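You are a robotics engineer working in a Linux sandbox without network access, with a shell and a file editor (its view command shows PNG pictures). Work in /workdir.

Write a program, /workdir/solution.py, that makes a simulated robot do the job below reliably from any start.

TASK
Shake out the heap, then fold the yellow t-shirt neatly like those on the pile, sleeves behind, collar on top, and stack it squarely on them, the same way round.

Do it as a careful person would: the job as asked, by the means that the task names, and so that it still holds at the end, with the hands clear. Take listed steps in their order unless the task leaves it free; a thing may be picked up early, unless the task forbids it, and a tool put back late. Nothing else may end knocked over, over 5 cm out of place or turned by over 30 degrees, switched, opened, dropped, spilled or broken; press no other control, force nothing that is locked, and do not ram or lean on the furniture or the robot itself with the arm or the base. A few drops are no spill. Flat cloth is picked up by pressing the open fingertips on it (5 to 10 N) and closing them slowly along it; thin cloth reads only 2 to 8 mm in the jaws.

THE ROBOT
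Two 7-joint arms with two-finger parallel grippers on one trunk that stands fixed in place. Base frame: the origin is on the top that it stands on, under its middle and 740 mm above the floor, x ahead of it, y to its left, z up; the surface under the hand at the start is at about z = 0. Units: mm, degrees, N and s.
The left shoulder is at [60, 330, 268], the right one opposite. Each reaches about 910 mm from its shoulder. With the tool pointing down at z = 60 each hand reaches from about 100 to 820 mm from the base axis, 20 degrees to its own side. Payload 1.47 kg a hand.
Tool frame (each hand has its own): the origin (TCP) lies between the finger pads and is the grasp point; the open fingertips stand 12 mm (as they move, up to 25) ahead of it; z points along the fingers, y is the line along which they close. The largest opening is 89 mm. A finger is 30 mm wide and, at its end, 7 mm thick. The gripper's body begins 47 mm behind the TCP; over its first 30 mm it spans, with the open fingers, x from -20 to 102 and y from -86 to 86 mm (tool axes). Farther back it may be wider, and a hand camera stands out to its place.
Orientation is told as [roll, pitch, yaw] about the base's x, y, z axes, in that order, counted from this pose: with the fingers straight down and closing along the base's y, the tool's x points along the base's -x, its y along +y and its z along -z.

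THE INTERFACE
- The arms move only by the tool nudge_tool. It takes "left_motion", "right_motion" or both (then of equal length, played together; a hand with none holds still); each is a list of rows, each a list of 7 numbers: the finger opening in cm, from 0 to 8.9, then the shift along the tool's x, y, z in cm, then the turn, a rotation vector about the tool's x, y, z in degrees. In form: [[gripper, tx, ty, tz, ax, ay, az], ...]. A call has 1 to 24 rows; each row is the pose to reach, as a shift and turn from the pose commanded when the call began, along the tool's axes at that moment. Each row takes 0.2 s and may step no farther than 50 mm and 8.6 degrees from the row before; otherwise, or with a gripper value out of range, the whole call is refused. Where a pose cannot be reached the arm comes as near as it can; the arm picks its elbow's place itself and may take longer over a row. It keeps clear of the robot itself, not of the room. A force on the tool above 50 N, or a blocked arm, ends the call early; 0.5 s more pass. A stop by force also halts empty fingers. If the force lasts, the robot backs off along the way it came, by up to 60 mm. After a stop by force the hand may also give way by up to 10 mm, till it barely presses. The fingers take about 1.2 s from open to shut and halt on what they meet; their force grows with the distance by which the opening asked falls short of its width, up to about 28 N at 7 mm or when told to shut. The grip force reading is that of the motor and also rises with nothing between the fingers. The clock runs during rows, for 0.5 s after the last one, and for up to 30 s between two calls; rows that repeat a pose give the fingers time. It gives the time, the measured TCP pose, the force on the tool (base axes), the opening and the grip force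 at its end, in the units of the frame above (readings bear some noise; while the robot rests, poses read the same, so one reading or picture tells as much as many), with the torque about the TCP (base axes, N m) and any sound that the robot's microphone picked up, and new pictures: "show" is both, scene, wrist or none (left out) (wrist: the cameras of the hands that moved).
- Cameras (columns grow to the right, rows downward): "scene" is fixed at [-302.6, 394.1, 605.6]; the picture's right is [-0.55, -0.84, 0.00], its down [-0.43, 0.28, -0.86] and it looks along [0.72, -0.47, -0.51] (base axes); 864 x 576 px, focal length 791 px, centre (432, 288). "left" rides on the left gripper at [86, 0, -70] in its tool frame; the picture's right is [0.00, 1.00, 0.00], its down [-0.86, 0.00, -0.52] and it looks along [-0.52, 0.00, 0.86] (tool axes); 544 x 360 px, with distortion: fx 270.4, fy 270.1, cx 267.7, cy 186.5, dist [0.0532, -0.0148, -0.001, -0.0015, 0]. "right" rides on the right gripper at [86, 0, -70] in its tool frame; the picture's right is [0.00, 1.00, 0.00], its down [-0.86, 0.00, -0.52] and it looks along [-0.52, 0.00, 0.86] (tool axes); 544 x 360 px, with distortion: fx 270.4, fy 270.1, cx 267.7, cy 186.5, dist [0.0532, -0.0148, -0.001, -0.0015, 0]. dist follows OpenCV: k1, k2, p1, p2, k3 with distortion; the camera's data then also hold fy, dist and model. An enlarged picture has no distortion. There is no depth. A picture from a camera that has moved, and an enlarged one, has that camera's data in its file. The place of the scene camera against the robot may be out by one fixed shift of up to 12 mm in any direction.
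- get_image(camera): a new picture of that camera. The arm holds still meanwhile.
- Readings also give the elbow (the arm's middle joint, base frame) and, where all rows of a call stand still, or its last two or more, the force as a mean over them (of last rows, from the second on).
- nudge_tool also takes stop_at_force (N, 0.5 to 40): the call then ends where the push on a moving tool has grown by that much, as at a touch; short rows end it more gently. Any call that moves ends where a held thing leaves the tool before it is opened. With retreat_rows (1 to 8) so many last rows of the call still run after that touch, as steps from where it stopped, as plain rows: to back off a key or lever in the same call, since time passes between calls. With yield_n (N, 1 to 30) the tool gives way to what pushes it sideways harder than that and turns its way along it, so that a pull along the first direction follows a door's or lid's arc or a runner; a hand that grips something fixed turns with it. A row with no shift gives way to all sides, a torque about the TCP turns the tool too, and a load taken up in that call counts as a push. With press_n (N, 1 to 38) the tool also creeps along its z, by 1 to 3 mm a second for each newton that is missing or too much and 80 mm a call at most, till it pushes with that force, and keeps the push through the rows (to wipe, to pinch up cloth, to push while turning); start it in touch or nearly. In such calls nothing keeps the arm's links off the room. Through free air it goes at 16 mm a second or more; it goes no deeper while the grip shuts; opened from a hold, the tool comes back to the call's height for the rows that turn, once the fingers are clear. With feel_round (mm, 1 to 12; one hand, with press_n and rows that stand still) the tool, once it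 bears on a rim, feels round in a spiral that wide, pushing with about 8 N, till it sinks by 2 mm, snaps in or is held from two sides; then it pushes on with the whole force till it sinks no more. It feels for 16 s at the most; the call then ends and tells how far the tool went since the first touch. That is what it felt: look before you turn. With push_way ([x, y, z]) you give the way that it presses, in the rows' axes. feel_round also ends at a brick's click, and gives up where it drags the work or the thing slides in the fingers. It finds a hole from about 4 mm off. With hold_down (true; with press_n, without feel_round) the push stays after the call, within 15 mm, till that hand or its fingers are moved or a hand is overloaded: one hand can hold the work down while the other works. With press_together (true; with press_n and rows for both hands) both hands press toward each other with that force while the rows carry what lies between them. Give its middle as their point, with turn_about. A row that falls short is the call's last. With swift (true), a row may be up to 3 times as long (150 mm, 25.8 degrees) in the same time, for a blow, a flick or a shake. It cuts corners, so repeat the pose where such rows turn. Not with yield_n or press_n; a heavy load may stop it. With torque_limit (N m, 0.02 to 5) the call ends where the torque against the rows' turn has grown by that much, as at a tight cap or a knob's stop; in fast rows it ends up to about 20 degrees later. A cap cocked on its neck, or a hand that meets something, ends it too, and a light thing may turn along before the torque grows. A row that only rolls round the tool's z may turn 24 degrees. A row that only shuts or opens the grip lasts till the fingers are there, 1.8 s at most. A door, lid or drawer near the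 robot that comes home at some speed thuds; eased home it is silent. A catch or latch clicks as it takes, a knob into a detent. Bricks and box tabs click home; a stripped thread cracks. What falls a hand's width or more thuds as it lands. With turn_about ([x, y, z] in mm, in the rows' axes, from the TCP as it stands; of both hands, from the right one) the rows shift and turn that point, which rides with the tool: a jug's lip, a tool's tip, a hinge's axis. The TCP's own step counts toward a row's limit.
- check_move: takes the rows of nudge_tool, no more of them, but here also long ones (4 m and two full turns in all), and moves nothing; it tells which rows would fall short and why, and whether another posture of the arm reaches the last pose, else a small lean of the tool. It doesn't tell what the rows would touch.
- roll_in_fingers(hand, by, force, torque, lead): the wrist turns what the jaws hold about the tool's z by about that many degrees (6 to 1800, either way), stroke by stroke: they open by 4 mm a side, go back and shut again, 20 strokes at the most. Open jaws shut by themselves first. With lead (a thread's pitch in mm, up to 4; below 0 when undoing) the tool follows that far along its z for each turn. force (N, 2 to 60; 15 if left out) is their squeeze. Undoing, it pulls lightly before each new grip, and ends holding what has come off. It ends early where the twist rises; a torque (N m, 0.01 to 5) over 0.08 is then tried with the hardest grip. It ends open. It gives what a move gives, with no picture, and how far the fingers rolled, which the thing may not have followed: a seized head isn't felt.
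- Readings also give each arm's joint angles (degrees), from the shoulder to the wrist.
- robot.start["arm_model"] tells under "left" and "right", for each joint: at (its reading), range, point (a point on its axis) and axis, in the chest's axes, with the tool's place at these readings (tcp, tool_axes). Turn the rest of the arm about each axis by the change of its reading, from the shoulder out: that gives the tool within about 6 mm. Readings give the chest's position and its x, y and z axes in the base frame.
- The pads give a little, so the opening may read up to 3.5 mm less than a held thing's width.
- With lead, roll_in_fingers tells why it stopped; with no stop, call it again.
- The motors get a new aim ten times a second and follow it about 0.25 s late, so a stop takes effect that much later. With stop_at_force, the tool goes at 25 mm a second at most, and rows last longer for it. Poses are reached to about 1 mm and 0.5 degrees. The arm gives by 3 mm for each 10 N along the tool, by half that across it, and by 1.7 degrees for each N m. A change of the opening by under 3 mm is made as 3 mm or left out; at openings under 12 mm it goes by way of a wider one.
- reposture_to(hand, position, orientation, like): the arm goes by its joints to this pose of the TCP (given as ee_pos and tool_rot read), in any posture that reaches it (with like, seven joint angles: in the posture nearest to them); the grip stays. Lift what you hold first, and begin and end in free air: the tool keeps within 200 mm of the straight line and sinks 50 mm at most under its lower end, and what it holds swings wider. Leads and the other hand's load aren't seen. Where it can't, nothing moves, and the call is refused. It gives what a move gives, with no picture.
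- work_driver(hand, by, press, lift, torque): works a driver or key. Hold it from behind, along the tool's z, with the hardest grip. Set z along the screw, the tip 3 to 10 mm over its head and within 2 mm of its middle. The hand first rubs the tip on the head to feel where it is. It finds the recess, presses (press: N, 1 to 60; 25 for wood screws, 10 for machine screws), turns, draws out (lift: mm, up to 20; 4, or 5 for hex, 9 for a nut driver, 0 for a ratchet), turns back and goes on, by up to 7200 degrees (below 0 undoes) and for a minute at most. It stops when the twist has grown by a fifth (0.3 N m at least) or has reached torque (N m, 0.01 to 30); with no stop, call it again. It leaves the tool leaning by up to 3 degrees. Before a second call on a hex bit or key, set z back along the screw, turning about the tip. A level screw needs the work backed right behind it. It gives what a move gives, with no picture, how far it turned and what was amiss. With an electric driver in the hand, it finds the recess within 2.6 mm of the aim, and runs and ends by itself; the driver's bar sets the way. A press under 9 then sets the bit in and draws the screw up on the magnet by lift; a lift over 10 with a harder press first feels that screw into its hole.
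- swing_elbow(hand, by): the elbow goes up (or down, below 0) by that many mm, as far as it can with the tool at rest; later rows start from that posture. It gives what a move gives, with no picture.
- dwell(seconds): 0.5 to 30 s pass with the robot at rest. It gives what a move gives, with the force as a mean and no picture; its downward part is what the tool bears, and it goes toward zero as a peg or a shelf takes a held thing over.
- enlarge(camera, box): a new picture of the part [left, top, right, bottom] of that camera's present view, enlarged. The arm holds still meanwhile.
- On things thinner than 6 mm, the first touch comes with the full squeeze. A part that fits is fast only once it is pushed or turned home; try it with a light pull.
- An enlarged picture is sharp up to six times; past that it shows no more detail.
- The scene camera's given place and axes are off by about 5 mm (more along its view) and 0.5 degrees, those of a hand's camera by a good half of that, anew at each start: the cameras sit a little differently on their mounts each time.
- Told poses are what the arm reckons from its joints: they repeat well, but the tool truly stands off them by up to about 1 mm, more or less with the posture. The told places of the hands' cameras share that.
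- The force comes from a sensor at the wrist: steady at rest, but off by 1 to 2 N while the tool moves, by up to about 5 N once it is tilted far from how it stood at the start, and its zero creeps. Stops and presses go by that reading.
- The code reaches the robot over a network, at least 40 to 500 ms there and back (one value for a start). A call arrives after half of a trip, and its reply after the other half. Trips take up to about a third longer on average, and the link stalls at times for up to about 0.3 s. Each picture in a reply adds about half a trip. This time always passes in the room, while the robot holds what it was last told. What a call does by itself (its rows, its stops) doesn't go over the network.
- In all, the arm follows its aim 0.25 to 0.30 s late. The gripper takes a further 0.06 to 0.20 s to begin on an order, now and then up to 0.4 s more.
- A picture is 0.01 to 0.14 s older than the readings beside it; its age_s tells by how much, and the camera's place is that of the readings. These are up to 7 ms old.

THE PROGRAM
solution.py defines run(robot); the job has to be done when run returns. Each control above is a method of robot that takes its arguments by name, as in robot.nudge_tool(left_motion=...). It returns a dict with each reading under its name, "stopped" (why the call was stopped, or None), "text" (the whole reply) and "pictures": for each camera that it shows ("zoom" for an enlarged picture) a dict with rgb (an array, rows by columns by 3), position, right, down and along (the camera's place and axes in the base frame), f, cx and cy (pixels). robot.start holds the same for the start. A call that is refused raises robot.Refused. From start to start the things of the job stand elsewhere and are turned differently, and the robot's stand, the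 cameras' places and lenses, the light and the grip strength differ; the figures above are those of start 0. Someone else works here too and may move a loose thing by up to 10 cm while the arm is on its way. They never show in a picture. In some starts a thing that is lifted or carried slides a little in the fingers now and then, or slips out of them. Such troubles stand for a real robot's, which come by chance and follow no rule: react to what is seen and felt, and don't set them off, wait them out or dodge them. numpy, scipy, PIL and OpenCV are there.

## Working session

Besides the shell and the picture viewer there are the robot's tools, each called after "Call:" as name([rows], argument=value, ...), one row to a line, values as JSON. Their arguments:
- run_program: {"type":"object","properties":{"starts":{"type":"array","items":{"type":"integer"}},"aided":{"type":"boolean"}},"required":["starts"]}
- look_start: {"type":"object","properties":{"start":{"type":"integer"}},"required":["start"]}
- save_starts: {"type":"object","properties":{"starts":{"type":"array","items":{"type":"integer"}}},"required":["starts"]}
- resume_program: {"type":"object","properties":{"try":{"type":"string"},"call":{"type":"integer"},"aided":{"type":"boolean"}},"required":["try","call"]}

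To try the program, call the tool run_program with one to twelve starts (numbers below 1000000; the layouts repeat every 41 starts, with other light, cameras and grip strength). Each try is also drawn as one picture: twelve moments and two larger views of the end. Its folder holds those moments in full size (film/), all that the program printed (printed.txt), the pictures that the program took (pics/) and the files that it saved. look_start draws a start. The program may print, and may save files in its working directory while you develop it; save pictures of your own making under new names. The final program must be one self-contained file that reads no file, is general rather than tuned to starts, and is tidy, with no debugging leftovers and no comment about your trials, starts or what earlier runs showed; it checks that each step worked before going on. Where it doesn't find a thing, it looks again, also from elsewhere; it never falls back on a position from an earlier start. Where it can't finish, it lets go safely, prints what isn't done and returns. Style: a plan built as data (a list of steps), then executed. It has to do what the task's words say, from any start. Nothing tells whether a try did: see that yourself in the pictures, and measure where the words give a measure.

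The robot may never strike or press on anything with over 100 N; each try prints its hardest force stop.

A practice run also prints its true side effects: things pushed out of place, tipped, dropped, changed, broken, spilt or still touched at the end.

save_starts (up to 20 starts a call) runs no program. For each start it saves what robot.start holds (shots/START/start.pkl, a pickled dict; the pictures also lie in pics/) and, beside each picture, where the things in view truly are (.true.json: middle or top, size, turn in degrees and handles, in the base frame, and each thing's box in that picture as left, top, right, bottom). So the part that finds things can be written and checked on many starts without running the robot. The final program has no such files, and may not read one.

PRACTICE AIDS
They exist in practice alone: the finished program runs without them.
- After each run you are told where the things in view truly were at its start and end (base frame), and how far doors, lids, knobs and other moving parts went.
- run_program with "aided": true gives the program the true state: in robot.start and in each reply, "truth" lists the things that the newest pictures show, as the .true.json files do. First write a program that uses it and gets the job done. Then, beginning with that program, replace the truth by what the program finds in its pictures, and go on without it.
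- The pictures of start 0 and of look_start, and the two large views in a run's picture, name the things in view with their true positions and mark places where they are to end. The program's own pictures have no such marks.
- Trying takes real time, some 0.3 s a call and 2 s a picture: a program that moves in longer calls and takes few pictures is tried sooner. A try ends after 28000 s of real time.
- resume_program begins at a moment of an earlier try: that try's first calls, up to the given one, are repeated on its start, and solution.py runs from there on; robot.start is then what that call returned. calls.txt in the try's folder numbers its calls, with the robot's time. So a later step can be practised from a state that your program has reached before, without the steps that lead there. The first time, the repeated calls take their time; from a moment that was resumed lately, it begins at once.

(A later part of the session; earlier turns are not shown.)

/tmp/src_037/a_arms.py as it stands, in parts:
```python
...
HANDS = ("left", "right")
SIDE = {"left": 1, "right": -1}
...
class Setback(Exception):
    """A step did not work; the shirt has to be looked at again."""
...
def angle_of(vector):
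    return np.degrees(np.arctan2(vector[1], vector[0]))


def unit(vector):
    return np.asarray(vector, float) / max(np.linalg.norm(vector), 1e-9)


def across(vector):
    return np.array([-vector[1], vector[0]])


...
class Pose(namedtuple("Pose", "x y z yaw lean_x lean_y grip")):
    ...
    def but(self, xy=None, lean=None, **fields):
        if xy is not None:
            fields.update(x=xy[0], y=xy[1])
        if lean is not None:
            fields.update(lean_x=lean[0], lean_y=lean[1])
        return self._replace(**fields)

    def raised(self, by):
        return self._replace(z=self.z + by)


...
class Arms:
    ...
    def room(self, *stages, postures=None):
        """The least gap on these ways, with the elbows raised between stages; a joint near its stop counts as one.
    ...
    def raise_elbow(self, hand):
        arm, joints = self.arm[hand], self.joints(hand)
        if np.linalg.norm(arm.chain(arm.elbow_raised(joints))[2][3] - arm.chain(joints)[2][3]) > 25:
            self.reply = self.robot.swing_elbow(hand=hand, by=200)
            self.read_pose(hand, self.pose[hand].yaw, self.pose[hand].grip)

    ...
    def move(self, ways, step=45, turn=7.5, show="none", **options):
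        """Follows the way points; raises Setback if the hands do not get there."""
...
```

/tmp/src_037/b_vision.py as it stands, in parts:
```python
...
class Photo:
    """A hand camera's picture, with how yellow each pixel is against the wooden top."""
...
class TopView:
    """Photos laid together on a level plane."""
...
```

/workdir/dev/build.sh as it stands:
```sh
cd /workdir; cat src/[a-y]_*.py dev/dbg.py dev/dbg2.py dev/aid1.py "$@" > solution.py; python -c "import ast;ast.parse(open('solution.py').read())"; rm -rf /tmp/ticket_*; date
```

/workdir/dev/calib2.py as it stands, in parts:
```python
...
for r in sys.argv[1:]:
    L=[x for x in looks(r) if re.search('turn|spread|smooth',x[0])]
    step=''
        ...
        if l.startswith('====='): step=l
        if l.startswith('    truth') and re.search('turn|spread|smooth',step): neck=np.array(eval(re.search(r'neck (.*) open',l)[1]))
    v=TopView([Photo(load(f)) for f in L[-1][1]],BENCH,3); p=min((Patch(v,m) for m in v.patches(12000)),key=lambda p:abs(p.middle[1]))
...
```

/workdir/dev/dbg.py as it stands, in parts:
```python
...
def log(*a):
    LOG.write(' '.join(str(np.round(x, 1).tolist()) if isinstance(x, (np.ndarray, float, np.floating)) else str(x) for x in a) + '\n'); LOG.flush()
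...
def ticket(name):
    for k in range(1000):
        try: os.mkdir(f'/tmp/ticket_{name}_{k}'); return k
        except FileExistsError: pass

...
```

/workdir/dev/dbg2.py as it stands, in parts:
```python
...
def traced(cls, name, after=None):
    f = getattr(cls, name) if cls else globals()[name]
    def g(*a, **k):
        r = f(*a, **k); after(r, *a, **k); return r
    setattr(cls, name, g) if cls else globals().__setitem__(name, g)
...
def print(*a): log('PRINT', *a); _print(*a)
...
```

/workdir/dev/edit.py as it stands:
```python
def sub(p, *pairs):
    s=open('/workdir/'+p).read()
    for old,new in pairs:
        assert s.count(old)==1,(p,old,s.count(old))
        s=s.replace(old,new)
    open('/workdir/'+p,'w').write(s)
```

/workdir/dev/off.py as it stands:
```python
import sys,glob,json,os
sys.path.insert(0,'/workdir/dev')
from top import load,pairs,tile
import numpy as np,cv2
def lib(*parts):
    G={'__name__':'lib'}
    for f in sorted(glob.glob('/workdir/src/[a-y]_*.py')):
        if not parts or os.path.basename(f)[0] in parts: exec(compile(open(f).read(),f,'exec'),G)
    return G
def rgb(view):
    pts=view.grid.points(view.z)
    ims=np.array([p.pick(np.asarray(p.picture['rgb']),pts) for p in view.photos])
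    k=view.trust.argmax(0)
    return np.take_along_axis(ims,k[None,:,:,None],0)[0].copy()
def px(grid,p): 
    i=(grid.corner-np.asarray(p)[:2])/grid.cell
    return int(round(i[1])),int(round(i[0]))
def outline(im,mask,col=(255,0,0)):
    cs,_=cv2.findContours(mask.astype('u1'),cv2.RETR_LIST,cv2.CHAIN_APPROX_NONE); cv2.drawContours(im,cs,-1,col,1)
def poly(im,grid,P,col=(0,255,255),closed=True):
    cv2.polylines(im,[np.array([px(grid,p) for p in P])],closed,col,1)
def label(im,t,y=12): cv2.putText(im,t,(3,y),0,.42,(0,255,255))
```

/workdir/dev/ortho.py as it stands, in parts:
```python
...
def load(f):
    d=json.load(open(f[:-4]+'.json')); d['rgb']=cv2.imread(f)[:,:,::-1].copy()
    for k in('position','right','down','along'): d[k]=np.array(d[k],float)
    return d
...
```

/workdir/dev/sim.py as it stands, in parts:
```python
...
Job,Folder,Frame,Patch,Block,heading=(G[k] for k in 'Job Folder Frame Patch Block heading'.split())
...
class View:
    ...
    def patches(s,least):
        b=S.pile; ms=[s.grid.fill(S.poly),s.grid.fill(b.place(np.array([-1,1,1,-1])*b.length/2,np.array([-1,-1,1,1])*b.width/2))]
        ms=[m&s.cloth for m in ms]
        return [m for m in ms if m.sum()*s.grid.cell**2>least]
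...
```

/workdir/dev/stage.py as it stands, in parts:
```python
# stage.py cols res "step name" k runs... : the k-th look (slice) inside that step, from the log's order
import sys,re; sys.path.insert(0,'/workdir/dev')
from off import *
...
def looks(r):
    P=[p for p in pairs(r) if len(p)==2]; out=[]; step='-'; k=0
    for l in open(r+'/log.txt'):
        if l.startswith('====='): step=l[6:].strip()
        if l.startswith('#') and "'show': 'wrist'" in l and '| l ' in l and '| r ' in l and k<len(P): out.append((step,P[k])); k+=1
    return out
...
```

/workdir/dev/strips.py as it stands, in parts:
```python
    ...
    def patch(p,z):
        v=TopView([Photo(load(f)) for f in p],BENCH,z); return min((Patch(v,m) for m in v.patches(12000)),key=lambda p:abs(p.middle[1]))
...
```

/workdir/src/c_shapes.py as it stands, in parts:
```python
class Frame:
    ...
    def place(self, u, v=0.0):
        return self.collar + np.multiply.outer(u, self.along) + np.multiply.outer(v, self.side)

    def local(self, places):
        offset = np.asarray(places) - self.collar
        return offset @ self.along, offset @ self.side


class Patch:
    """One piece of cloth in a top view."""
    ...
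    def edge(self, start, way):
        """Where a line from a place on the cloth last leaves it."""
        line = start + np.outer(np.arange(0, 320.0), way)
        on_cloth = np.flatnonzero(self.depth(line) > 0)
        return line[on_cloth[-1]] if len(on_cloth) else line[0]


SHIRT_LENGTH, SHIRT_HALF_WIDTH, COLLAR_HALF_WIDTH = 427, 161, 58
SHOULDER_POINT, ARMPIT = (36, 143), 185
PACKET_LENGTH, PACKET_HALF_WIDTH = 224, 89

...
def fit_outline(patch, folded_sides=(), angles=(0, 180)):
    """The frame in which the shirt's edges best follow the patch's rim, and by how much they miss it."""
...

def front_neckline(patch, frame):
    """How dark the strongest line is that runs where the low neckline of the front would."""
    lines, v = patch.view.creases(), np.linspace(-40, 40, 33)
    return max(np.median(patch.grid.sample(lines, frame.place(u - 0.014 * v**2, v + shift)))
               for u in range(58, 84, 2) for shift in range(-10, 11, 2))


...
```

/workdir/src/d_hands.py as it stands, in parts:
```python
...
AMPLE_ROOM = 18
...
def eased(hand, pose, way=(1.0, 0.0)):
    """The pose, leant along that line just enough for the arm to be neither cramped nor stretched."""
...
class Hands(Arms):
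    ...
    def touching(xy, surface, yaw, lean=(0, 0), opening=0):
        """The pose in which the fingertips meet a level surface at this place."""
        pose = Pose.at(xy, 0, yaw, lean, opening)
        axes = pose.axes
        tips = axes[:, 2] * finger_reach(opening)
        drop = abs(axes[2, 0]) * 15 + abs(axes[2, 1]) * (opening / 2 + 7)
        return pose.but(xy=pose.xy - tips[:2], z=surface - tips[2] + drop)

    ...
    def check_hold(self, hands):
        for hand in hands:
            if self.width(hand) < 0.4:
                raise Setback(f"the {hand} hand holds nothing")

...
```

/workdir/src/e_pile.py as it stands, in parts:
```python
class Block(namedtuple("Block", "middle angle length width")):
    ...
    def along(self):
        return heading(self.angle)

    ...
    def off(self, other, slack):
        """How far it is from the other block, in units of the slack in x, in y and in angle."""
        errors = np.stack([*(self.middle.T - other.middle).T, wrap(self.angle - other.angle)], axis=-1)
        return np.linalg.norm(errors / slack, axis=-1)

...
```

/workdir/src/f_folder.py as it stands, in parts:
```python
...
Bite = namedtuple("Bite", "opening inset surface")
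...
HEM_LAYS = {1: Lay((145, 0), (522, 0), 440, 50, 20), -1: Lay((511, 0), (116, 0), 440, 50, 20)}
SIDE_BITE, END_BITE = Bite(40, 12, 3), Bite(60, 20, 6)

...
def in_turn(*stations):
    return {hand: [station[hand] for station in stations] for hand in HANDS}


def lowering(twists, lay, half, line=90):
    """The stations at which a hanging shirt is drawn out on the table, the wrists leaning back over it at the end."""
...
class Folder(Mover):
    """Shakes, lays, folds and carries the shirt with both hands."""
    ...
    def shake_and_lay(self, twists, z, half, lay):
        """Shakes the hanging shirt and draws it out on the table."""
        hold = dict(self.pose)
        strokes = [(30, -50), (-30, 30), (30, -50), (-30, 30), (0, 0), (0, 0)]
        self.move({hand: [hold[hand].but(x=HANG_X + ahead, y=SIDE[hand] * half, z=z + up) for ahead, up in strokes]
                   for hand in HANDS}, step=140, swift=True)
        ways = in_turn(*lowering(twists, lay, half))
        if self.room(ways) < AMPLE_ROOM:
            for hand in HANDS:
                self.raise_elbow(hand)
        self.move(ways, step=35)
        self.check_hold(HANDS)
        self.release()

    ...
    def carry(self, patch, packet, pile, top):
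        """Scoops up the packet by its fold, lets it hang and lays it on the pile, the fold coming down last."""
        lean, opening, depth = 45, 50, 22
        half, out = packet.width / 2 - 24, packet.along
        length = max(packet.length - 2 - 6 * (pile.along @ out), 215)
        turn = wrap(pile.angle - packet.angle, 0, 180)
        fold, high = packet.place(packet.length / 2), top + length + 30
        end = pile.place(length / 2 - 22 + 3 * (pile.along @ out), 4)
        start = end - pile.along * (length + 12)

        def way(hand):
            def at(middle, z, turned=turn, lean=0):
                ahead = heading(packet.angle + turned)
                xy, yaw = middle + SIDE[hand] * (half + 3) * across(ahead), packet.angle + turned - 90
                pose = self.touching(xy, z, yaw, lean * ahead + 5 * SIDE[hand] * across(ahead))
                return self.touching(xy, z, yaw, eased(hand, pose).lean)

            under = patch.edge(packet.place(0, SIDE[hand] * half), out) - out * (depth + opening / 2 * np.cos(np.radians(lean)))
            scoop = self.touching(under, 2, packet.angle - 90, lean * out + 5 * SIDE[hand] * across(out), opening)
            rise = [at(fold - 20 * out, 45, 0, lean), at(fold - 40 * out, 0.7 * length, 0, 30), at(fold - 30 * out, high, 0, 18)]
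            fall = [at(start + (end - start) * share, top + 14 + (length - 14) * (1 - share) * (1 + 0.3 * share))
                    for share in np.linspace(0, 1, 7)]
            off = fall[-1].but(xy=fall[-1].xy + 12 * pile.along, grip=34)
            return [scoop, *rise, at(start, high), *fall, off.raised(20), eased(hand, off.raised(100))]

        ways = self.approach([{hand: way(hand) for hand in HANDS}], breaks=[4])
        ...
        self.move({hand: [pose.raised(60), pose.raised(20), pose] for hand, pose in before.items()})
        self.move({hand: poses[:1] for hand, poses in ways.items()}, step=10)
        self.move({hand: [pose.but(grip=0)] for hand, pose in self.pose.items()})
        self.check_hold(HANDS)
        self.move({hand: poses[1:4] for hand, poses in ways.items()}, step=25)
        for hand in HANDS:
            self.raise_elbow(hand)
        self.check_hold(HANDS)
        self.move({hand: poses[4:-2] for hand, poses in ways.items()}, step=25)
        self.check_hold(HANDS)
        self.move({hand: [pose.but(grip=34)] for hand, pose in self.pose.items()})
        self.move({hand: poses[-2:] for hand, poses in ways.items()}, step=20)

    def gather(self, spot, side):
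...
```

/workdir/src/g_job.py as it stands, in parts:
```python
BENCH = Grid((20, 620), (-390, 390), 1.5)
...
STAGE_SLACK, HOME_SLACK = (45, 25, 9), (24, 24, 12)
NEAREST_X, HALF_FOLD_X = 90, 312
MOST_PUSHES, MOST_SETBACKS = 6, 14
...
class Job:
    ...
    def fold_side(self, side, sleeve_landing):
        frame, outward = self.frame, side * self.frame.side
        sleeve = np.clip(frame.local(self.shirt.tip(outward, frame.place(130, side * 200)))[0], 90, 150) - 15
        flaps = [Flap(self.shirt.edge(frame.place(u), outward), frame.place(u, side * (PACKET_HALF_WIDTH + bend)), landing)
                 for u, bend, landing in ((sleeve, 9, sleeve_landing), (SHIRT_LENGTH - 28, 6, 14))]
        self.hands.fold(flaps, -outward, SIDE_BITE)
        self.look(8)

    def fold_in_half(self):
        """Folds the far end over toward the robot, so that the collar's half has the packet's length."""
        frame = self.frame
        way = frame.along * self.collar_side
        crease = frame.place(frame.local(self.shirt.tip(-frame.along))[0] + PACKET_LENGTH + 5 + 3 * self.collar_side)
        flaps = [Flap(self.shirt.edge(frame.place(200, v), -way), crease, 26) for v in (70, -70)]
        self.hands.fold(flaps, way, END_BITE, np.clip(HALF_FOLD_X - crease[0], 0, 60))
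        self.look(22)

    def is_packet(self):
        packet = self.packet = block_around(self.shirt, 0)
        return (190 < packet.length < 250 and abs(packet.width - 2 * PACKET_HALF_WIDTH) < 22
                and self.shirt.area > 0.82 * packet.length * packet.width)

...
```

```bash
cd /workdir; grep -E '=====|CHECK|LEFT|HEM|FIT|PRINT|FACE' runs/041_start9/log.txt | cut -c1-150 | sed -n '28,140p'
```

```text
CHECK fold it in half FAILED
HEM [103.7, 85.0] [108.0, -82.3] 167.4
FIT () [-141.2, -1.5] -0.1 miss 62.0 104.6
FIT () [-141.2, -1.5] -0.1 miss 62.0 104.6
FIT (1,) [293.2, -0.2] 185.5 miss 53.3 95.1
FIT (1, -1) [294.0, -1.6] 179.6 miss 38.2 84.3
LEFT False ['push the pile near', 'stack the shirt', 'push the pile back'] 3
===== push the pile near
CHECK push the pile near ok
===== stack the shirt
PRINT stack the shirt: the packet has come undone
CHECK stack the shirt FAILED
HEM [102.9, 84.2] [108.0, -82.2] 166.4
FIT () [-141.7, -2.4] 0.6 miss 62.0 104.9
FIT () [-141.7, -2.4] 0.6 miss 62.0 104.9
FIT (1,) [292.5, -0.3] 185.6 miss 53.3 95.2
FIT (1, -1) [295.3, -3.5] 178.9 miss 38.2 84.8
LEFT False ['stack the shirt', 'push the pile back'] 2
===== stack the shirt
PRINT stack the shirt: the packet has come undone
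CHECK stack the shirt FAILED
LEFT True ['push the pile back', 'shake out the heap', 'spread the shirt'] 10
===== push the pile back
CHECK push the pile back ok
===== shake out the heap
FIT () [-141.2, -0.9] 0.2 miss 61.5 102.9
PRINT shake out the heap: stopped in row 7 (right hand): the arm was blocked (upper arm on something outside); the commanded pose is now the measured 
CHECK shake out the heap FAILED
HEM [267.0, 106.3] [266.9, -179.2] 285.4
LEFT False ['spread the shirt', 'turn it face down', 'fold one side in'] 8
===== spread the shirt
HEM [267.0, 106.3] [266.9, -179.2] 285.4
FIT () [-167.2, -21.5] 3.1 miss 38.9 113.3
PRINT spread the shirt: it has not come out right
CHECK spread the shirt FAILED
HEM [98.1, 148.1] [80.1, -151.9] 300.5
FIT () [-165.4, -20.9] 3.0 miss 39.4 112.7
LEFT False ['spread the shirt', 'turn it face down', 'fold one side in'] 8
===== spread the shirt
HEM [98.1, 148.1] [80.1, -151.9] 300.5
FIT () [-162.8, -35.1] 6.2 miss 37.5 109.9
PRINT spread the shirt: it has not come out right
CHECK spread the shirt FAILED
LEFT True ['shake out the heap', 'spread the shirt', 'turn it face down'] 9
===== shake out the heap
FIT () [-161.2, -35.7] 6.3 miss 37.5 111.5
HEM [341.4, 216.6] [269.2, -82.8] 308.0
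CHECK shake out the heap ok
===== spread the shirt
HEM [341.4, 216.6] [269.2, -82.8] 308.0
FIT () [74.9, 16.0] 1.2 miss 24.7 84.4
PRINT spread the shirt: it has not come out right
CHECK spread the shirt FAILED
LEFT True ['shake out the heap', 'spread the shirt', 'turn it face down'] 9
===== shake out the heap
FIT () [75.0, 14.0] 1.6 miss 24.6 83.2
PRINT shake out the heap: out of reach
CHECK shake out the heap FAILED
HEM [81.5, 159.4] [85.5, -155.7] 315.1
LEFT False ['spread the shirt', 'turn it face down', 'fold one side in'] 8
===== spread the shirt
HEM [81.5, 159.4] [85.5, -155.7] 315.1
FIT () [68.2, 9.9] -0.1 miss 25.4 86.3
PRINT spread the shirt: it has not come out right
CHECK spread the shirt FAILED
HEM [80.2, 159.6] [72.0, -161.7] 321.4
FIT () [68.0, -9.2] 3.6 miss 25.5 75.2
LEFT False ['spread the shirt', 'turn it face down', 'fold one side in'] 8
===== spread the shirt
HEM [80.2, 159.6] [72.0, -161.7] 321.4
FIT () [61.5, 10.7] 2.7 miss 25.9 90.5
PRINT spread the shirt: it has not come out right
CHECK spread the shirt FAILED
LEFT True ['shake out the heap', 'spread the shirt', 'turn it face down'] 9
===== shake out the heap
FIT () [62.6, -8.5] 6.2 miss 25.8 80.2
HEM [264.9, 108.2] [210.0, -104.7] 219.8
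PRINT shake out the heap: it has not come out right
CHECK shake out the heap FAILED
HEM [265.1, 107.8] [211.5, -104.7] 219.1
LEFT False ['shake out the heap', 'spread the shirt', 'turn it face down'] 9
===== shake out the heap
FIT () [530.5, -219.3] 123.8 miss 36.4 122.3
HEM [143.3, 123.5] [260.2, -209.1] 352.5
PRINT shake out the heap: it has not come out right
CHECK shake out the heap FAILED
LEFT True ['shake out the heap', 'spread the shirt', 'turn it face down'] 9
===== shake out the heap
FIT () [121.6, 33.9] -2.7 miss 26.4 75.0
HEM [192.9, 82.9] [251.0, -209.7] 298.3
CHECK shake out the heap ok
===== spread the shirt
HEM [192.9, 82.9] [251.0, -209.7] 298.3
FIT () [501.9, -6.3] 179.7 miss 3.7 7.9
CHECK spread the shirt ok
===== turn it face down
FIT () [501.9, -6.3] 179.7 miss 3.7 7.9
FACE up [501.9, -6.3] 179.7 seen True
FACE up [501.9, -6.3] 179.7 seen True
HEM [205.5, 142.2] [204.9, -164.1] 306.2
HEM [205.5, 142.2] [204.9, -164.1] 306.2
FIT () [500.2, -1.7] 179.6 miss 2.2 6.0
FACE down [500.2, -1.7] 179.6 seen False
CHECK turn it face down ok
===== fold one side in
FIT (1,) [498.5, -2.7] 179.7 miss 2.4 7.6
CHECK fold one side in ok
===== fold the other side in
FIT (1, -1) [497.2, -6.4] 179.0 miss 2.1 6.2
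CHECK fold the other side in ok
===== fold it in half
PRINT fold it in half: it has not come out right
CHECK fold it in half FAILED
```

```bash
cd /workdir; python dev/calib2.py runs/041_start{0,11,16,18,19,2,22,27,5,6,8}; python dev/stage.py 6 1.5 "other side" " -1,None" runs/041_start{0,11,16,18,19,2,22,27,5,6,8}
```

```text
041_start0   miss 2.0  4.6 truth u 2 v   3 | shoulder   0 centroid  -1 mirror   2
041_start11  miss 2.0  4.5 truth u -2 v  -3 | shoulder   2 centroid   3 mirror  -6
041_start16  miss 3.1  7.1 truth u -2 v   5 | shoulder   8 centroid   8 mirror   3
041_start18  miss 2.9  6.1 truth u 6 v   0 | shoulder  -3 centroid  -5 mirror  -2
041_start19  miss 4.1 11.1 truth u 2 v   2 | shoulder  -3 centroid  -2 mirror   0
041_start2   miss 3.0  8.2 truth u 3 v -13 | shoulder  -9 centroid -10 mirror -10
041_start22  miss 2.0  5.1 truth u 1 v  -1 | shoulder   0 centroid  -1 mirror  -1
041_start27  miss 1.7  4.1 truth u 3 v   0 | shoulder  -2 centroid  -2 mirror   0
041_start5   miss 1.9  6.8 truth u 4 v  -9 | shoulder  -7 centroid  -8 mirror  -7
041_start6   miss 2.2  5.9 truth u 0 v  -1 | shoulder  -0 centroid  -3 mirror   1
041_start8   miss 1.3  4.7 truth u 4 v  -3 | shoulder   1 centroid   1 mirror  -1
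4.9606267854878645 [(np.float64(3.3), np.float64(0.5), np.float64(0.86)), (np.float64(3.7), np.float64(-0.1), np.float64(0.73)), (np.float64(1.8), np.float64(-0.2), np.float64(1.21))]
```

View /workdir/pics/a.jpg

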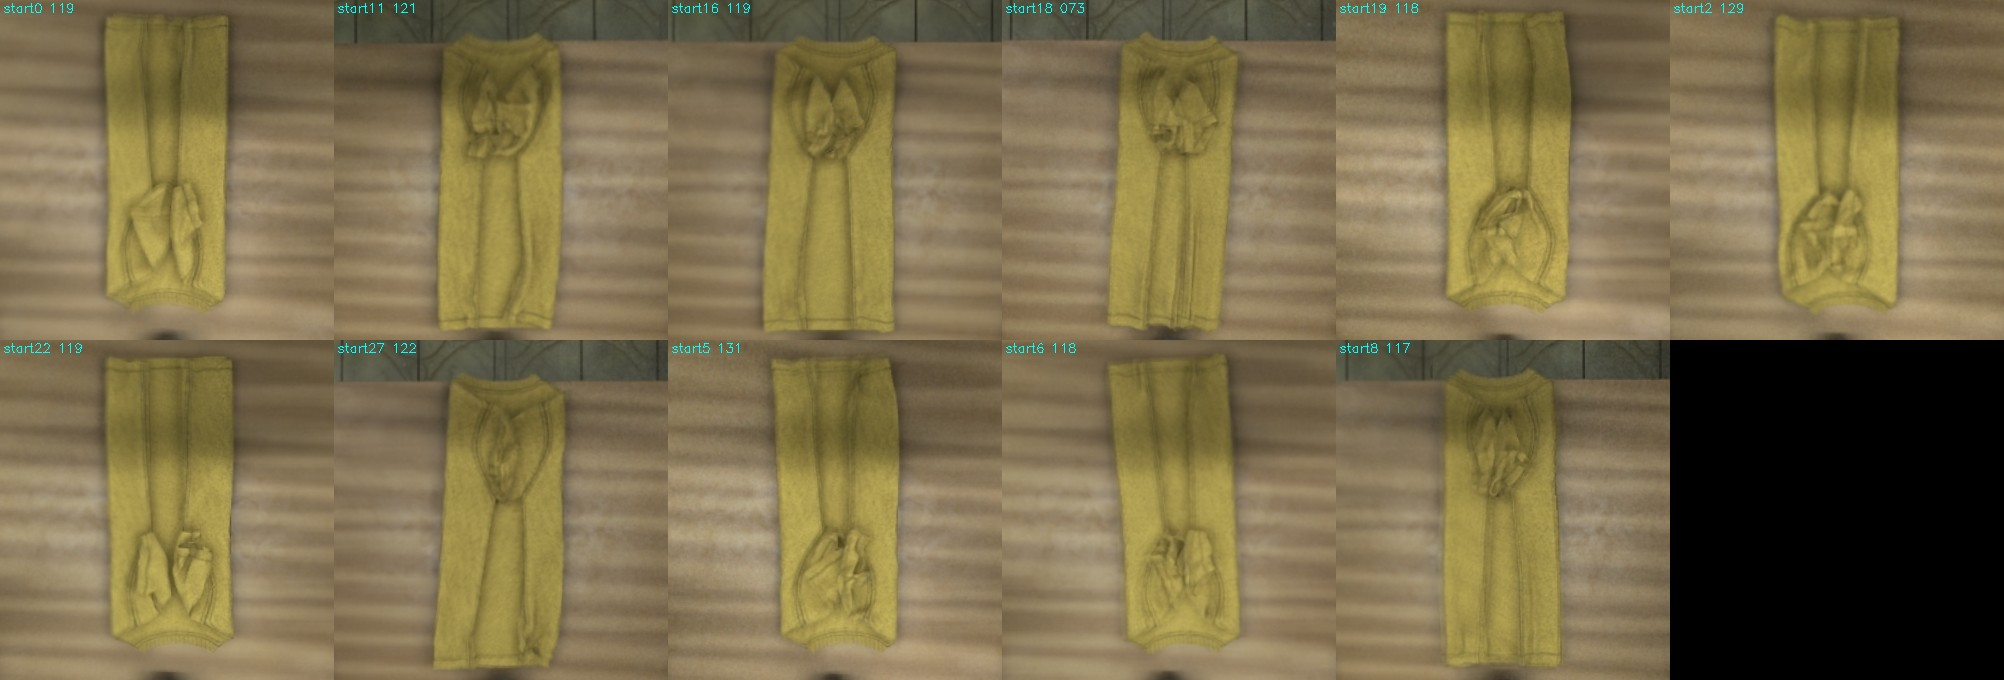

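```bash
cd /workdir; cat > dev/calib3.py <<'EOF'
import sys,re; sys.path.insert(0,'/workdir/dev')
from stage import *
def shift(p,f,far,step):
    def top(v): return f.local(p.edge(f.place(100,v),-f.along))[0]
    vs=np.arange(-110,111.); prof=np.array([top(x) for x in vs]); w=np.arange(0,far+1,step)
    return min(range(-18,19),key=lambda s:np.std(np.interp(s+w,vs,prof)-np.interp(s-w,vs,prof)))
def shift2(p,f,far,step):
    def top(v): return f.local(p.edge(f.place(100,v),-f.along))[0]
    vs=np.arange(-110,111.); prof=np.array([top(x) for x in vs]); w=np.arange(0,far+1,step)
    return min(range(-18,19),key=lambda s:np.abs(np.diff(np.interp(s+w,vs,prof)-np.interp(s-w,vs,prof))).sum())
R=[]
for r in sys.argv[1:]:
  for pat,sides in (('turn|spread|smooth',()),('one side',(1,))):
    L=[x for x in looks(r) if re.search(pat,x[0])]
    if not L: continue
    step=''
    for l in open(r+'/log.txt'):
        if l.startswith('====='): step=l
        if l.startswith('    truth') and re.search(pat,step): neck=np.array(eval(re.search(r'neck (.*) open',l)[1]))
    v=TopView([Photo(load(f)) for f in L[-1][1]],BENCH,8 if sides else 3); p=min((Patch(v,m) for m in v.patches(12000)),key=lambda p:abs(p.middle[1]))
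    f,m=fit_outline(p,sides)
    if m.mean()>5: continue
    R.append([len(sides),f.local(neck[:2])[1],shift(p,f,70,5),shift2(p,f,70,10),shift(p,f,64,4),shift(p,f,76,4)])
R=np.array(R); np.set_printoptions(precision=1,suppress=True,linewidth=200)
for k in (0,1):
    Q=R[R[:,0]==k]; print(Q[:,1:].T); print(k,Q[:,1].std(),(Q[:,2:]-Q[:,1:2]).std(0),(Q[:,2:]-Q[:,1:2]).mean(0),np.abs(Q[:,2:]-Q[:,1:2]).max(0))
EOF
python dev/calib3.py runs/041_start{0,11,16,18,19,2,22,27,5,6,8} runs/038_* runs/039_*
```

```text
[[  3.3  -3.4   4.7   0.    2.1 -13.1  -1.1   0.5  -8.6  -0.7  -2.6  -1.9  -2.6  -1.3  -5.7  -3.9  -7.5  -3.    0.4   6.1  -7.5   4.8  -0.2   2.9   1.2 -12.8   3.1  -3.8  -2.1   4.2   4.3  -4.2]
 [  2.   -4.    4.   -3.    0.  -10.   -1.    0.   -6.    0.   -1.   -3.   -5.   -5.   -8.  -10.   -4.   -1.    2.    0.    0.    5.    0.    0.   -1.  -17.   -3.   -5.   -4.    4.    2.    0. ]
 [  2.   -6.    3.   -2.    1.  -10.   -1.    0.   -7.    1.   -1.   -4.   -8.   -9.  -10.   -7.   -4.   -1.    2.    1.    1.    5.    2.    3.    0.  -16.   -3.   -4.   -3.    5.    2.    0. ]
 [  2.   -5.    3.   -3.    1.   -9.   -1.    0.   -5.    1.   -1.   -2.   -6.   -5.   -9.  -10.   -4.   -1.    1.    1.    1.    4.    0.    1.   -1.  -16.   -3.   -5.   -4.    4.    2.   -2. ]
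 [  2.   -3.    3.   -3.    0.  -10.   -1.    0.   -6.    1.   -1.   -3.   -6.   -4.   -8.  -10.   -4.   -1.    1.   -1.   -1.    4.    0.    1.   -1.  -16.   -4.   -5.   -5.    3.    1.   -2. ]]
0 4.76762265553175 [3.  3.3 3.1 3. ] [-0.7 -0.6 -0.7 -1. ] [7.5 8.5 8.5 7.1]
[[ -3.5   0.6   5.1   4.    8.4 -13.2  -6.4 -11.3  -7.6   5.1  -2.5   2.3   3.8   4.5  -1.7  -5.2  -5.8 -11.5  -5.8   6.   -7.4   3.3  -3.4  -4.4   3.8 -21.2   6.4  -2.9 -23.9 -22.7   9.7  11.5
   -2.5]
 [ -4.    1.    4.    2.    6.  -11.   -5.   -9.   -5.    5.    0.    1.    1.    1.   -5.  -10.   -3.   -9.   -4.   -1.   -4.    3.   -4.   -7.    2.  -18.   -1.   -5.  -18.  -18.   10.    8.
    0. ]
 [ -5.    0.    3.    3.    7.  -11.   -6.   -9.   -4.    7.   -1.   -1.   -3.   -1.   -6.  -10.    2.   -9.   -5.    1.   -4.    2.   -3.   -5.    4.  -18.   -2.   -4.  -18.  -18.   12.    8.
    1. ]
 [ -4.    0.    4.    2.    6.  -11.   -5.  -10.   -6.    6.    0.    1.    2.    1.   -5.  -10.   -2.   -8.   -4.    0.   -4.    2.   -4.   -5.    2.  -18.   -1.   -5.  -18.  -18.   10.    8.
    0. ]
 [ -4.    0.    4.    1.    6.  -11.   -5.  -10.   -6.    5.    0.    0.   -2.    1.   -5.  -11.   -2.   -8.   -4.   -1.   -4.    2.   -4.   -6.    1.  -18.   -2.   -6.  -18.  -18.    9.    8.
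    0. ]]
1 8.793524931685798 [3.1 3.7 3.  3.4] [-0.3 -0.1 -0.2 -0.6] [7.4 8.4 7.4 8.4]
```

```bash
cd /workdir; cat > /tmp/e.py <<'EOF'
from edit import sub
sub('src/c_shapes.py', ('''def front_neckline(''', '''def centred_on_collar(patch, frame):
    """The frame, swung about the hem toward the line about which the neck's outline is symmetric."""
    neck = np.array([frame.local(patch.edge(frame.place(100, v), -frame.along))[0] for v in range(-90, 91)])
    spans = np.arange(0, 71, 5)
    middle = min(range(-18, 19), key=lambda v: np.std(neck[90 + v + spans] - neck[90 + v - spans]))
    collar = frame.place(0, 0.8 * middle)
    return Frame(collar, angle_of(frame.place(SHIRT_LENGTH) - collar))


def front_neckline('''),
("PACKET_LENGTH, PACKET_HALF_WIDTH = 224, 89","PACKET_LENGTH, PACKET_HALF_WIDTH = 222, 89"))
sub('src/g_job.py', ("frame, outward = self.frame, side * self.frame.side\n", "frame = centred_on_collar(self.shirt, self.frame)\n        outward = side * frame.side\n"),
("PACKET_LENGTH + 5 + 3 * self.collar_side)", "PACKET_LENGTH + 21)"),
("NEAREST_X, HALF_FOLD_X = 90, 312","NEAREST_X, HALF_FOLD_X = 90, 320"),
("crease[0], 0, 60))","crease[0], 0, 65))"),
("(190 < packet.length < 250","(160 < packet.length < 255"))
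sub('src/f_folder.py', ("Bite(40, 12, 3), Bite(60, 20, 6)", "Bite(40, 12, 3), Bite(40, 42, 6)"),
('''        ways = in_turn(*lowering(twists, lay, half))
        if self.room(ways) < AMPLE_ROOM:
            for hand in HANDS:
                self.raise_elbow(hand)
        self.move(ways, step=35)
''','''        run = unit(np.subtract(lay.end, lay.start))
        options = [in_turn(*lowering(twists, lay._replace(start=lay.start + cut * run), half)) for cut in range(0, 200, 30)]
        if self.room(options[0]) < AMPLE_ROOM:
            for hand in HANDS:
                self.raise_elbow(hand)
        ways = next((ways for ways in options if self.room(ways) > 0), None)
        if ways is None:
            raise Setback("no room to lay the shirt out")
        self.move(ways, step=35)
'''),
('''        lean, opening, depth = 45, 50, 22
        half, out = packet.width / 2 - 24, packet.along
        length = max(packet.length - 2 - 6 * (pile.along @ out), 215)
''','''        lean, opening, depth, length = 45, 50, 22, PACKET_LENGTH
        half, out = packet.width / 2 - 24, packet.along
'''),
("end = pile.place(length / 2 - 22 + 3 * (pile.along @ out), 4)","end = pile.place(length / 2 - 24, 4)"),
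('''            def at(middle, z, turned=turn, lean=0):''','''            def at(middle, z, turned=turn, lean=0, grip=0):'''),
('''                pose = self.touching(xy, z, yaw, lean * ahead + 5 * SIDE[hand] * across(ahead))
                return self.touching(xy, z, yaw, eased(hand, pose).lean)''','''                pose = self.touching(xy, z, yaw, lean * ahead + 5 * SIDE[hand] * across(ahead), grip)
                return self.touching(xy, z, yaw, eased(hand, pose).lean, grip)'''),
("top + 14 + (length - 14) * (1 - share)","top + LOW + (length - LOW) * (1 - share)"),
('''            off = fall[-1].but(xy=fall[-1].xy + 12 * pile.along, grip=34)
            return [scoop, *rise, at(start, high), *fall, off.raised(20), eased(hand, off.raised(100))]
''','''            off = [at(end + shift * pile.along, top + LOW + up, grip=grip) for shift, up, grip in LETTING_GO]
            return [scoop, *rise, at(start, high), *fall, *off]
'''),
('''        self.move({hand: poses[4:-2] for hand, poses in ways.items()}, step=25)
        self.check_hold(HANDS)
        self.move({hand: [pose.but(grip=34)] for hand, pose in self.pose.items()})
        self.move({hand: poses[-2:] for hand, poses in ways.items()}, step=20)
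''','''        self.move({hand: poses[4:-len(LETTING_GO)] for hand, poses in ways.items()}, step=25)
        self.check_hold(HANDS)
        self.move({hand: poses[-len(LETTING_GO):] for hand, poses in ways.items()}, step=20)
'''),
("SIDE_BITE, END_BITE =", "LOW = 14\nLETTING_GO = [(2, 1, 14), (5, 2, 20), (8, 3, 26), (11, 4, 32), (14, 5, 36), (17, 6, 36), (36, 12, 36), (40, 35, 36), (30, 100, 36)]\nSIDE_BITE, END_BITE ="))
EOF
PYTHONPATH=dev python /tmp/e.py; cat dev/simall.sh; cat dev/sim.py; cat > dev/v2.py <<'EOF'
MOST_SETBACKS = 3
_carry = Folder.carry
def carry(s, patch, packet, pile, top):
    global LOW
    var = ticket('A' if pile.along[0] < 0 else 'B') % 2
    LOW = [14, 22][var]; log('VARIANT', LOW); _carry(s, patch, packet, pile, top)
Folder.carry = carry
_lay = Folder.shake_and_lay
def lay(s, *a):
    s.rooms = []; _lay(s, *a); log('LAYROOMS', s.rooms[:-3])
Folder.shake_and_lay = lay
traced(None, 'centred_on_collar', lambda r, p, f: log('CENTRED', f.local(r.collar)[1]))
EOF
bash dev/build.sh dev/v2.py; grep -h -B1 -A1 "swing {'by'" runs/041_start*/log.txt | wc -l
```

```text
cd /workdir
CASES=${CASES:-"4 151,-535,9 up;8 66,-511,8 down;9 176,-593,17 up;0 305,506,182 up;1 279,573,214 down;2 386,479,147 down"}
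IFS=';'; for c in $CASES; do IFS=' '; set -- $c; python dev/sim.py $1 $2 $3 >/dev/null; echo "--- $c"; grep -E "$PAT" /tmp/f_start$1/log.txt | cut -c1-${W:-200}; done
# sim.py START "x,y,angle" up|down : the whole plan on the kinematic stand-in, with drawn shapes for the shirt
import sys,os,glob,time; sys.path.insert(0,'/workdir/dev')
from fake import *
st=int(sys.argv[1]); x,y,a=eval(sys.argv[2]); S=NS(up=sys.argv[3]=='up',poly=None)
os.makedirs(f'/tmp/f_start{st}',exist_ok=True); os.chdir(f'/tmp/f_start{st}'); open('log.txt','w')
G={'__name__':'sol'}; Fake.G=G
for f in sorted(glob.glob('/workdir/src/[a-y]_*.py')): exec(compile(open(f).read(),f,'exec'),G)
Job,Folder,Frame,Patch,Block,heading=(G[k] for k in 'Job Folder Frame Patch Block heading'.split())
S.pile=Block(np.array([x,y],float),a,215,174)
HALF=[(2,0),(0,58),(36,143),(135,205),(190,180),(185,161),(425,161)]
def shirt(F,folded=()):
    sides=[[(u,s*v) for u,v in ([(2,0),(0,58),(14,92),(425,92)] if s in folded else HALF)] for s in (1,-1)]
    S.F=F; S.folded=folded; return F.place(*np.array(sides[0]+sides[1][::-1],float).T)
def box(x0,x1,y0,y1): return np.array([(x0,y0),(x1,y0),(x1,y1),(x0,y1)],float)
S.poly=Frame((230,40 if y>0 else -10),30).place(*np.array([(-115,0),(-50,75),(50,75),(115,0),(50,-75),(-50,-75)],float).T)
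def after(name,f):
    o=getattr(Folder,name)
    def g(s,*a,**k): r=o(s,*a,**k); f(r,*a,**k); return r
    setattr(Folder,name,g)
def sl(r,p,tips,d):
    S.poly=box(215,505,-160,160) if d>0 else box(155,440,-160,160)
    if hasattr(S,'F'): S.up=False
after('shake_by_sleeves',sl)
after('shake_by_hem',lambda r,p,d,**k:setattr(S,'poly',shirt(Frame((500,0),180) if d<0 else Frame((135,0),0))))
after('drag',lambda r,*a:setattr(S,'poly',shirt(Frame((95,0),0))))
def tq(r,p,tips):
    a,b=sorted(r.values(),key=lambda p:p[0]); s=-np.sign(a[1]); S.poly=np.array([a+[-24,-10*s],b+[24,-10*s],b+[-10,200*s],a+[10,200*s]])
after('turn_by_sleeves',tq)
def fo(r,fl,way,bite,draw=0):
    c=fl[0].crease-draw*way+13*way
    if abs(way[1])>.7: S.poly=shirt(S.F,S.folded+(int(np.sign(-way@S.F.side)),))
    else: S.poly=box(c[0]-224,c[0],-92,92)
after('fold',fo)
after('push',lambda r,*a:r and setattr(S,'pile',r._replace(length=215,width=174)))
class View:
    def __init__(s,photos,grid,z=3): s.grid=grid; s.photos=photos; s.cloth=np.ones(grid.x.shape,bool)
    def patches(s,least):
        b=S.pile; ms=[s.grid.fill(S.poly),s.grid.fill(b.place(np.array([-1,1,1,-1])*b.length/2,np.array([-1,-1,1,1])*b.width/2))]
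        ms=[m&s.cloth for m in ms]
        return [m for m in ms if m.sum()*s.grid.cell**2>least]
G['table_end']=lambda p:480 if y>0 else 330
def ca(r,*a): S.poly=box(900,901,0,1)
after('carry',ca)
G['TopView']=View; G['Photo']=lambda p:p
G['collar_lines']=lambda p,b:[3,1] if abs(G['wrap'](b.angle-S.pile.angle))<90 else [1,3]
Job.shows_front=lambda j:S.up
for f in ('dbg','dbg2'): exec(compile(open(f'/workdir/dev/{f}.py').read(),f,'exec'),G)
if 'PILE' in os.environ:
    G['PLAN'][:]=[s for s in G['PLAN'] if 'pile' in s.name]; Job.is_packet=lambda j:True; G['MOST_SETBACKS']=1
    G['PLAN'].insert(2,G['Step']('stack',lambda j:(ca(0),j.look_at_stack()),lambda j:True))
G['Spy'].shirt=lambda s:None
G['run'](Fake(st,[pairs('/workdir/runs/011_start4')[1]]))
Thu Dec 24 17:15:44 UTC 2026
84
```

```bash
cd /workdir; sed -i "s/for f in ('dbg','dbg2'):/for f in ('dbg','dbg2',*os.environ.get('X','').split()):/" dev/sim.py; time X=v2 W=260 PAT='why|PRINT|FAILED|room |Error|END|LEFT|LAYROOM|CENTRED|rooms' bash dev/simall.sh
```

```text
--- 4 151,-535,9 up
    rooms [9, 25] 0.1s
LAYROOMS [13, 12]
    rooms [3, 10, -25, -18, 30] 0.2s
LAYROOMS [25, 25]
    rooms [10, 38] 0.0s
    rooms [2, 2, 2, 2, 11, 39] 0.2s
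LAYROOMS [38, 38]
    rooms [-8, -1, -36, -30, 30] 0.2s
LAYROOMS [25, 25]
CENTRED 0.0
    rooms [-3, -3, -3, -3, 14, 16, 16, 16, -3, -3, -3, -3, 11, 16, 16, 16, -21, -21, -21, -21, 2, 2, 2, 2, -21, -21, -21, -21, 2, 2, 2, 2, -25, -17, -19, -17, -25, -17, -17, -17, -28, -6, -15, 3, -28, -6, -15, -3, 2, 2, 2, 2, -21, -21, -21, -21, -5, 2, 2, 2, -
    rooms [-4, 42] 0.0s
CENTRED -2.4
    rooms [11, 16, 16, 16, -3, -3, -3, -3, 14, 16, 16, 16, -3, -3, -3, -3, 2, 2, 2, 2, -22, -22, -22, -22, 2, 2, 2, 2, -22, -22, -22, -22, -29, -7, -15, -3, -29, -7, -15, 2, -26, -18, -17, -18, -26, -17, -19, -18, -22, -22, -22, -22, -5, 2, -6, 0, -22, -22, -2
    rooms [8, 5, 36] 0.1s
    rooms [-33, 30] 0.1s
    rooms [-33, 27] 0.1s
    rooms [6, 6, 6, 6, -30, 32] 0.5s
END
--- 8 66,-511,8 down
    rooms [9, 25] 0.1s
LAYROOMS [13, 12]
    rooms [3, 10, -25, -18, 30] 0.2s
LAYROOMS [25, 25]
CENTRED 0.0
    rooms [-3, -3, -3, -3, 14, 16, 16, 16, -3, -3, -3, -3, 11, 16, 16, 16, -21, -21, -21, -21, 2, 2, 2, 2, -21, -21, -21, -21, 2, 2, 2, 2, -25, -17, -19, -17, -26, -17, -17, -17, -28, -6, -15, 3, -28, -6, -15, -3, 2, 2, -1, 2, -21, -21, -21, -21, -5, 2, -1, 2,
    rooms [-4, 42] 0.0s
CENTRED -2.4
    rooms [11, 16, 16, 16, -3, -3, -3, -3, 14, 16, 16, 16, -3, -3, -3, -3, 2, 2, 2, 2, -22, -22, -22, -22, 2, 2, 2, 2, -22, -22, -22, -22, -29, -7, -15, -3, -29, -7, -15, 2, -26, -18, -17, -18, -26, -17, -19, -18, -22, -22, -22, -22, -5, 2, -6, 0, -22, -22, -2
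    rooms [8, 5, 36] 0.1s
    rooms [-33, 30] 0.1s
    rooms [-33, 27] 0.1s
    room -13 [(0, 'right', 'rear', -13, [4, 0], [-81, -531, 20, -352, 0, 0, 72], [-118, -13, -10, 174, -7, 19, 52])]
    swing room -13 [-101.0, -24.0, 0.0, 111.0, 7.0, 120.0, -165.0] [-117.0, -26.0, -0.0, 152.0, -9.0, 71.0, 59.0]
    rooms [6, 6, 6, 6, -30, 32] 0.5s
END
--- 9 176,-593,17 up
    rooms [9, 25] 0.1s
LAYROOMS [13, 12]
    rooms [3, 10, -25, -18, 30] 0.2s
LAYROOMS [25, 25]
    rooms [10, 38] 0.0s
    rooms [2, 2, 2, 2, 11, 39] 0.2s
LAYROOMS [39, 39]
    rooms [-8, -1, -36, -30, 30] 0.2s
LAYROOMS [25, 25]
CENTRED 0.0
    rooms [-3, -3, -3, -3, 14, 16, 16, 16, -3, -3, -3, -3, 11, 16, 16, 16, -21, -21, -21, -21, 2, 2, 2, 2, -21, -21, -21, -21, 2, 2, 2, 2, -25, -17, -19, -17, -25, -17, -17, -17, -28, -6, -15, 3, -28, -6, -15, -3, 2, 2, 2, 2, -21, -21, -21, -21, -5, 2, 2, 2, -
    rooms [-4, 42] 0.0s
CENTRED -2.4
    rooms [11, 16, 16, 16, -3, -3, -3, -3, 14, 16, 16, 16, -3, -3, -3, -3, 2, 2, 2, 2, -22, -22, -22, -22, 2, 2, 2, 2, -22, -22, -22, -22, -29, -7, -15, -3, -29, -7, -15, 2, -26, -18, -17, -18, -26, -17, -19, -18, -22, -22, -22, -22, -5, 2, -6, 1, -22, -22, -2
    rooms [8, 5, 36] 0.1s
    rooms [-33, 30] 0.1s
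    rooms [-33, 27] 0.0s
    rooms [6, 6, 6, 6, -30, 32] 0.5s
END
--- 0 305,506,182 up
    rooms [9, 25] 0.1s
LAYROOMS [8, 8]
    rooms [3, 10, -25, -18, 30] 0.2s
LAYROOMS [25, 25]
LAYROOMS [20, 20]
LAYROOMS [56, 56]
    rooms [24] 0.0s
CENTRED 0.0
    rooms [2, 1, -5, -4, -6, 24] 0.2s
    rooms [12, 39] 0.0s
CENTRED -2.4
    rooms [-8, 24] 0.1s
    rooms [9, 39] 0.0s
    rooms [-33, 30] 0.1s
    rooms [-33, 27] 0.1s
    rooms [6, 6, 6, 6, -30, 32] 0.5s
END
--- 1 279,573,214 down
    rooms [9, 25] 0.1s
LAYROOMS [8, 8]
    rooms [3, 10, -25, -18, 30] 0.2s
LAYROOMS [25, 25]
    rooms [10, 38] 0.0s
    rooms [2, 2, 2, 2, 11, 39] 0.2s
LAYROOMS [17, 18]
LAYROOMS [56, 56]
    rooms [24] 0.0s
CENTRED 0.0
    rooms [2, 1, -5, -4, -6, 24] 0.2s
    rooms [12, 39] 0.0s
CENTRED -2.4
    rooms [-8, 24] 0.1s
    rooms [9, 39] 0.0s
    rooms [-33, 30] 0.1s
    rooms [-33, 27] 0.0s
    rooms [6, 6, 6, 6, -30, 32] 0.5s
END
--- 2 386,479,147 down
    rooms [9, 25] 0.1s
LAYROOMS [8, 8]
    rooms [3, 10, -25, -18, 30] 0.2s
LAYROOMS [25, 25]
    rooms [10, 38] 0.0s
    rooms [2, 2, 2, 2, 11, 39] 0.2s
LAYROOMS [17, 18]
LAYROOMS [56, 56]
    rooms [24] 0.0s
CENTRED 0.0
    rooms [2, 1, -4, -4, -6, 24] 0.2s
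    rooms [12, 39] 0.0s
CENTRED -2.4
    rooms [-8, 24] 0.1s
    rooms [9, 39] 0.0s
    rooms [-33, 30] 0.1s
    rooms [-33, 27] 0.1s
    rooms [6, 6, 6, 6, -30, 32] 0.5s
END
real	0m58.480s
user	0m57.655s
sys	0m0.673s
```

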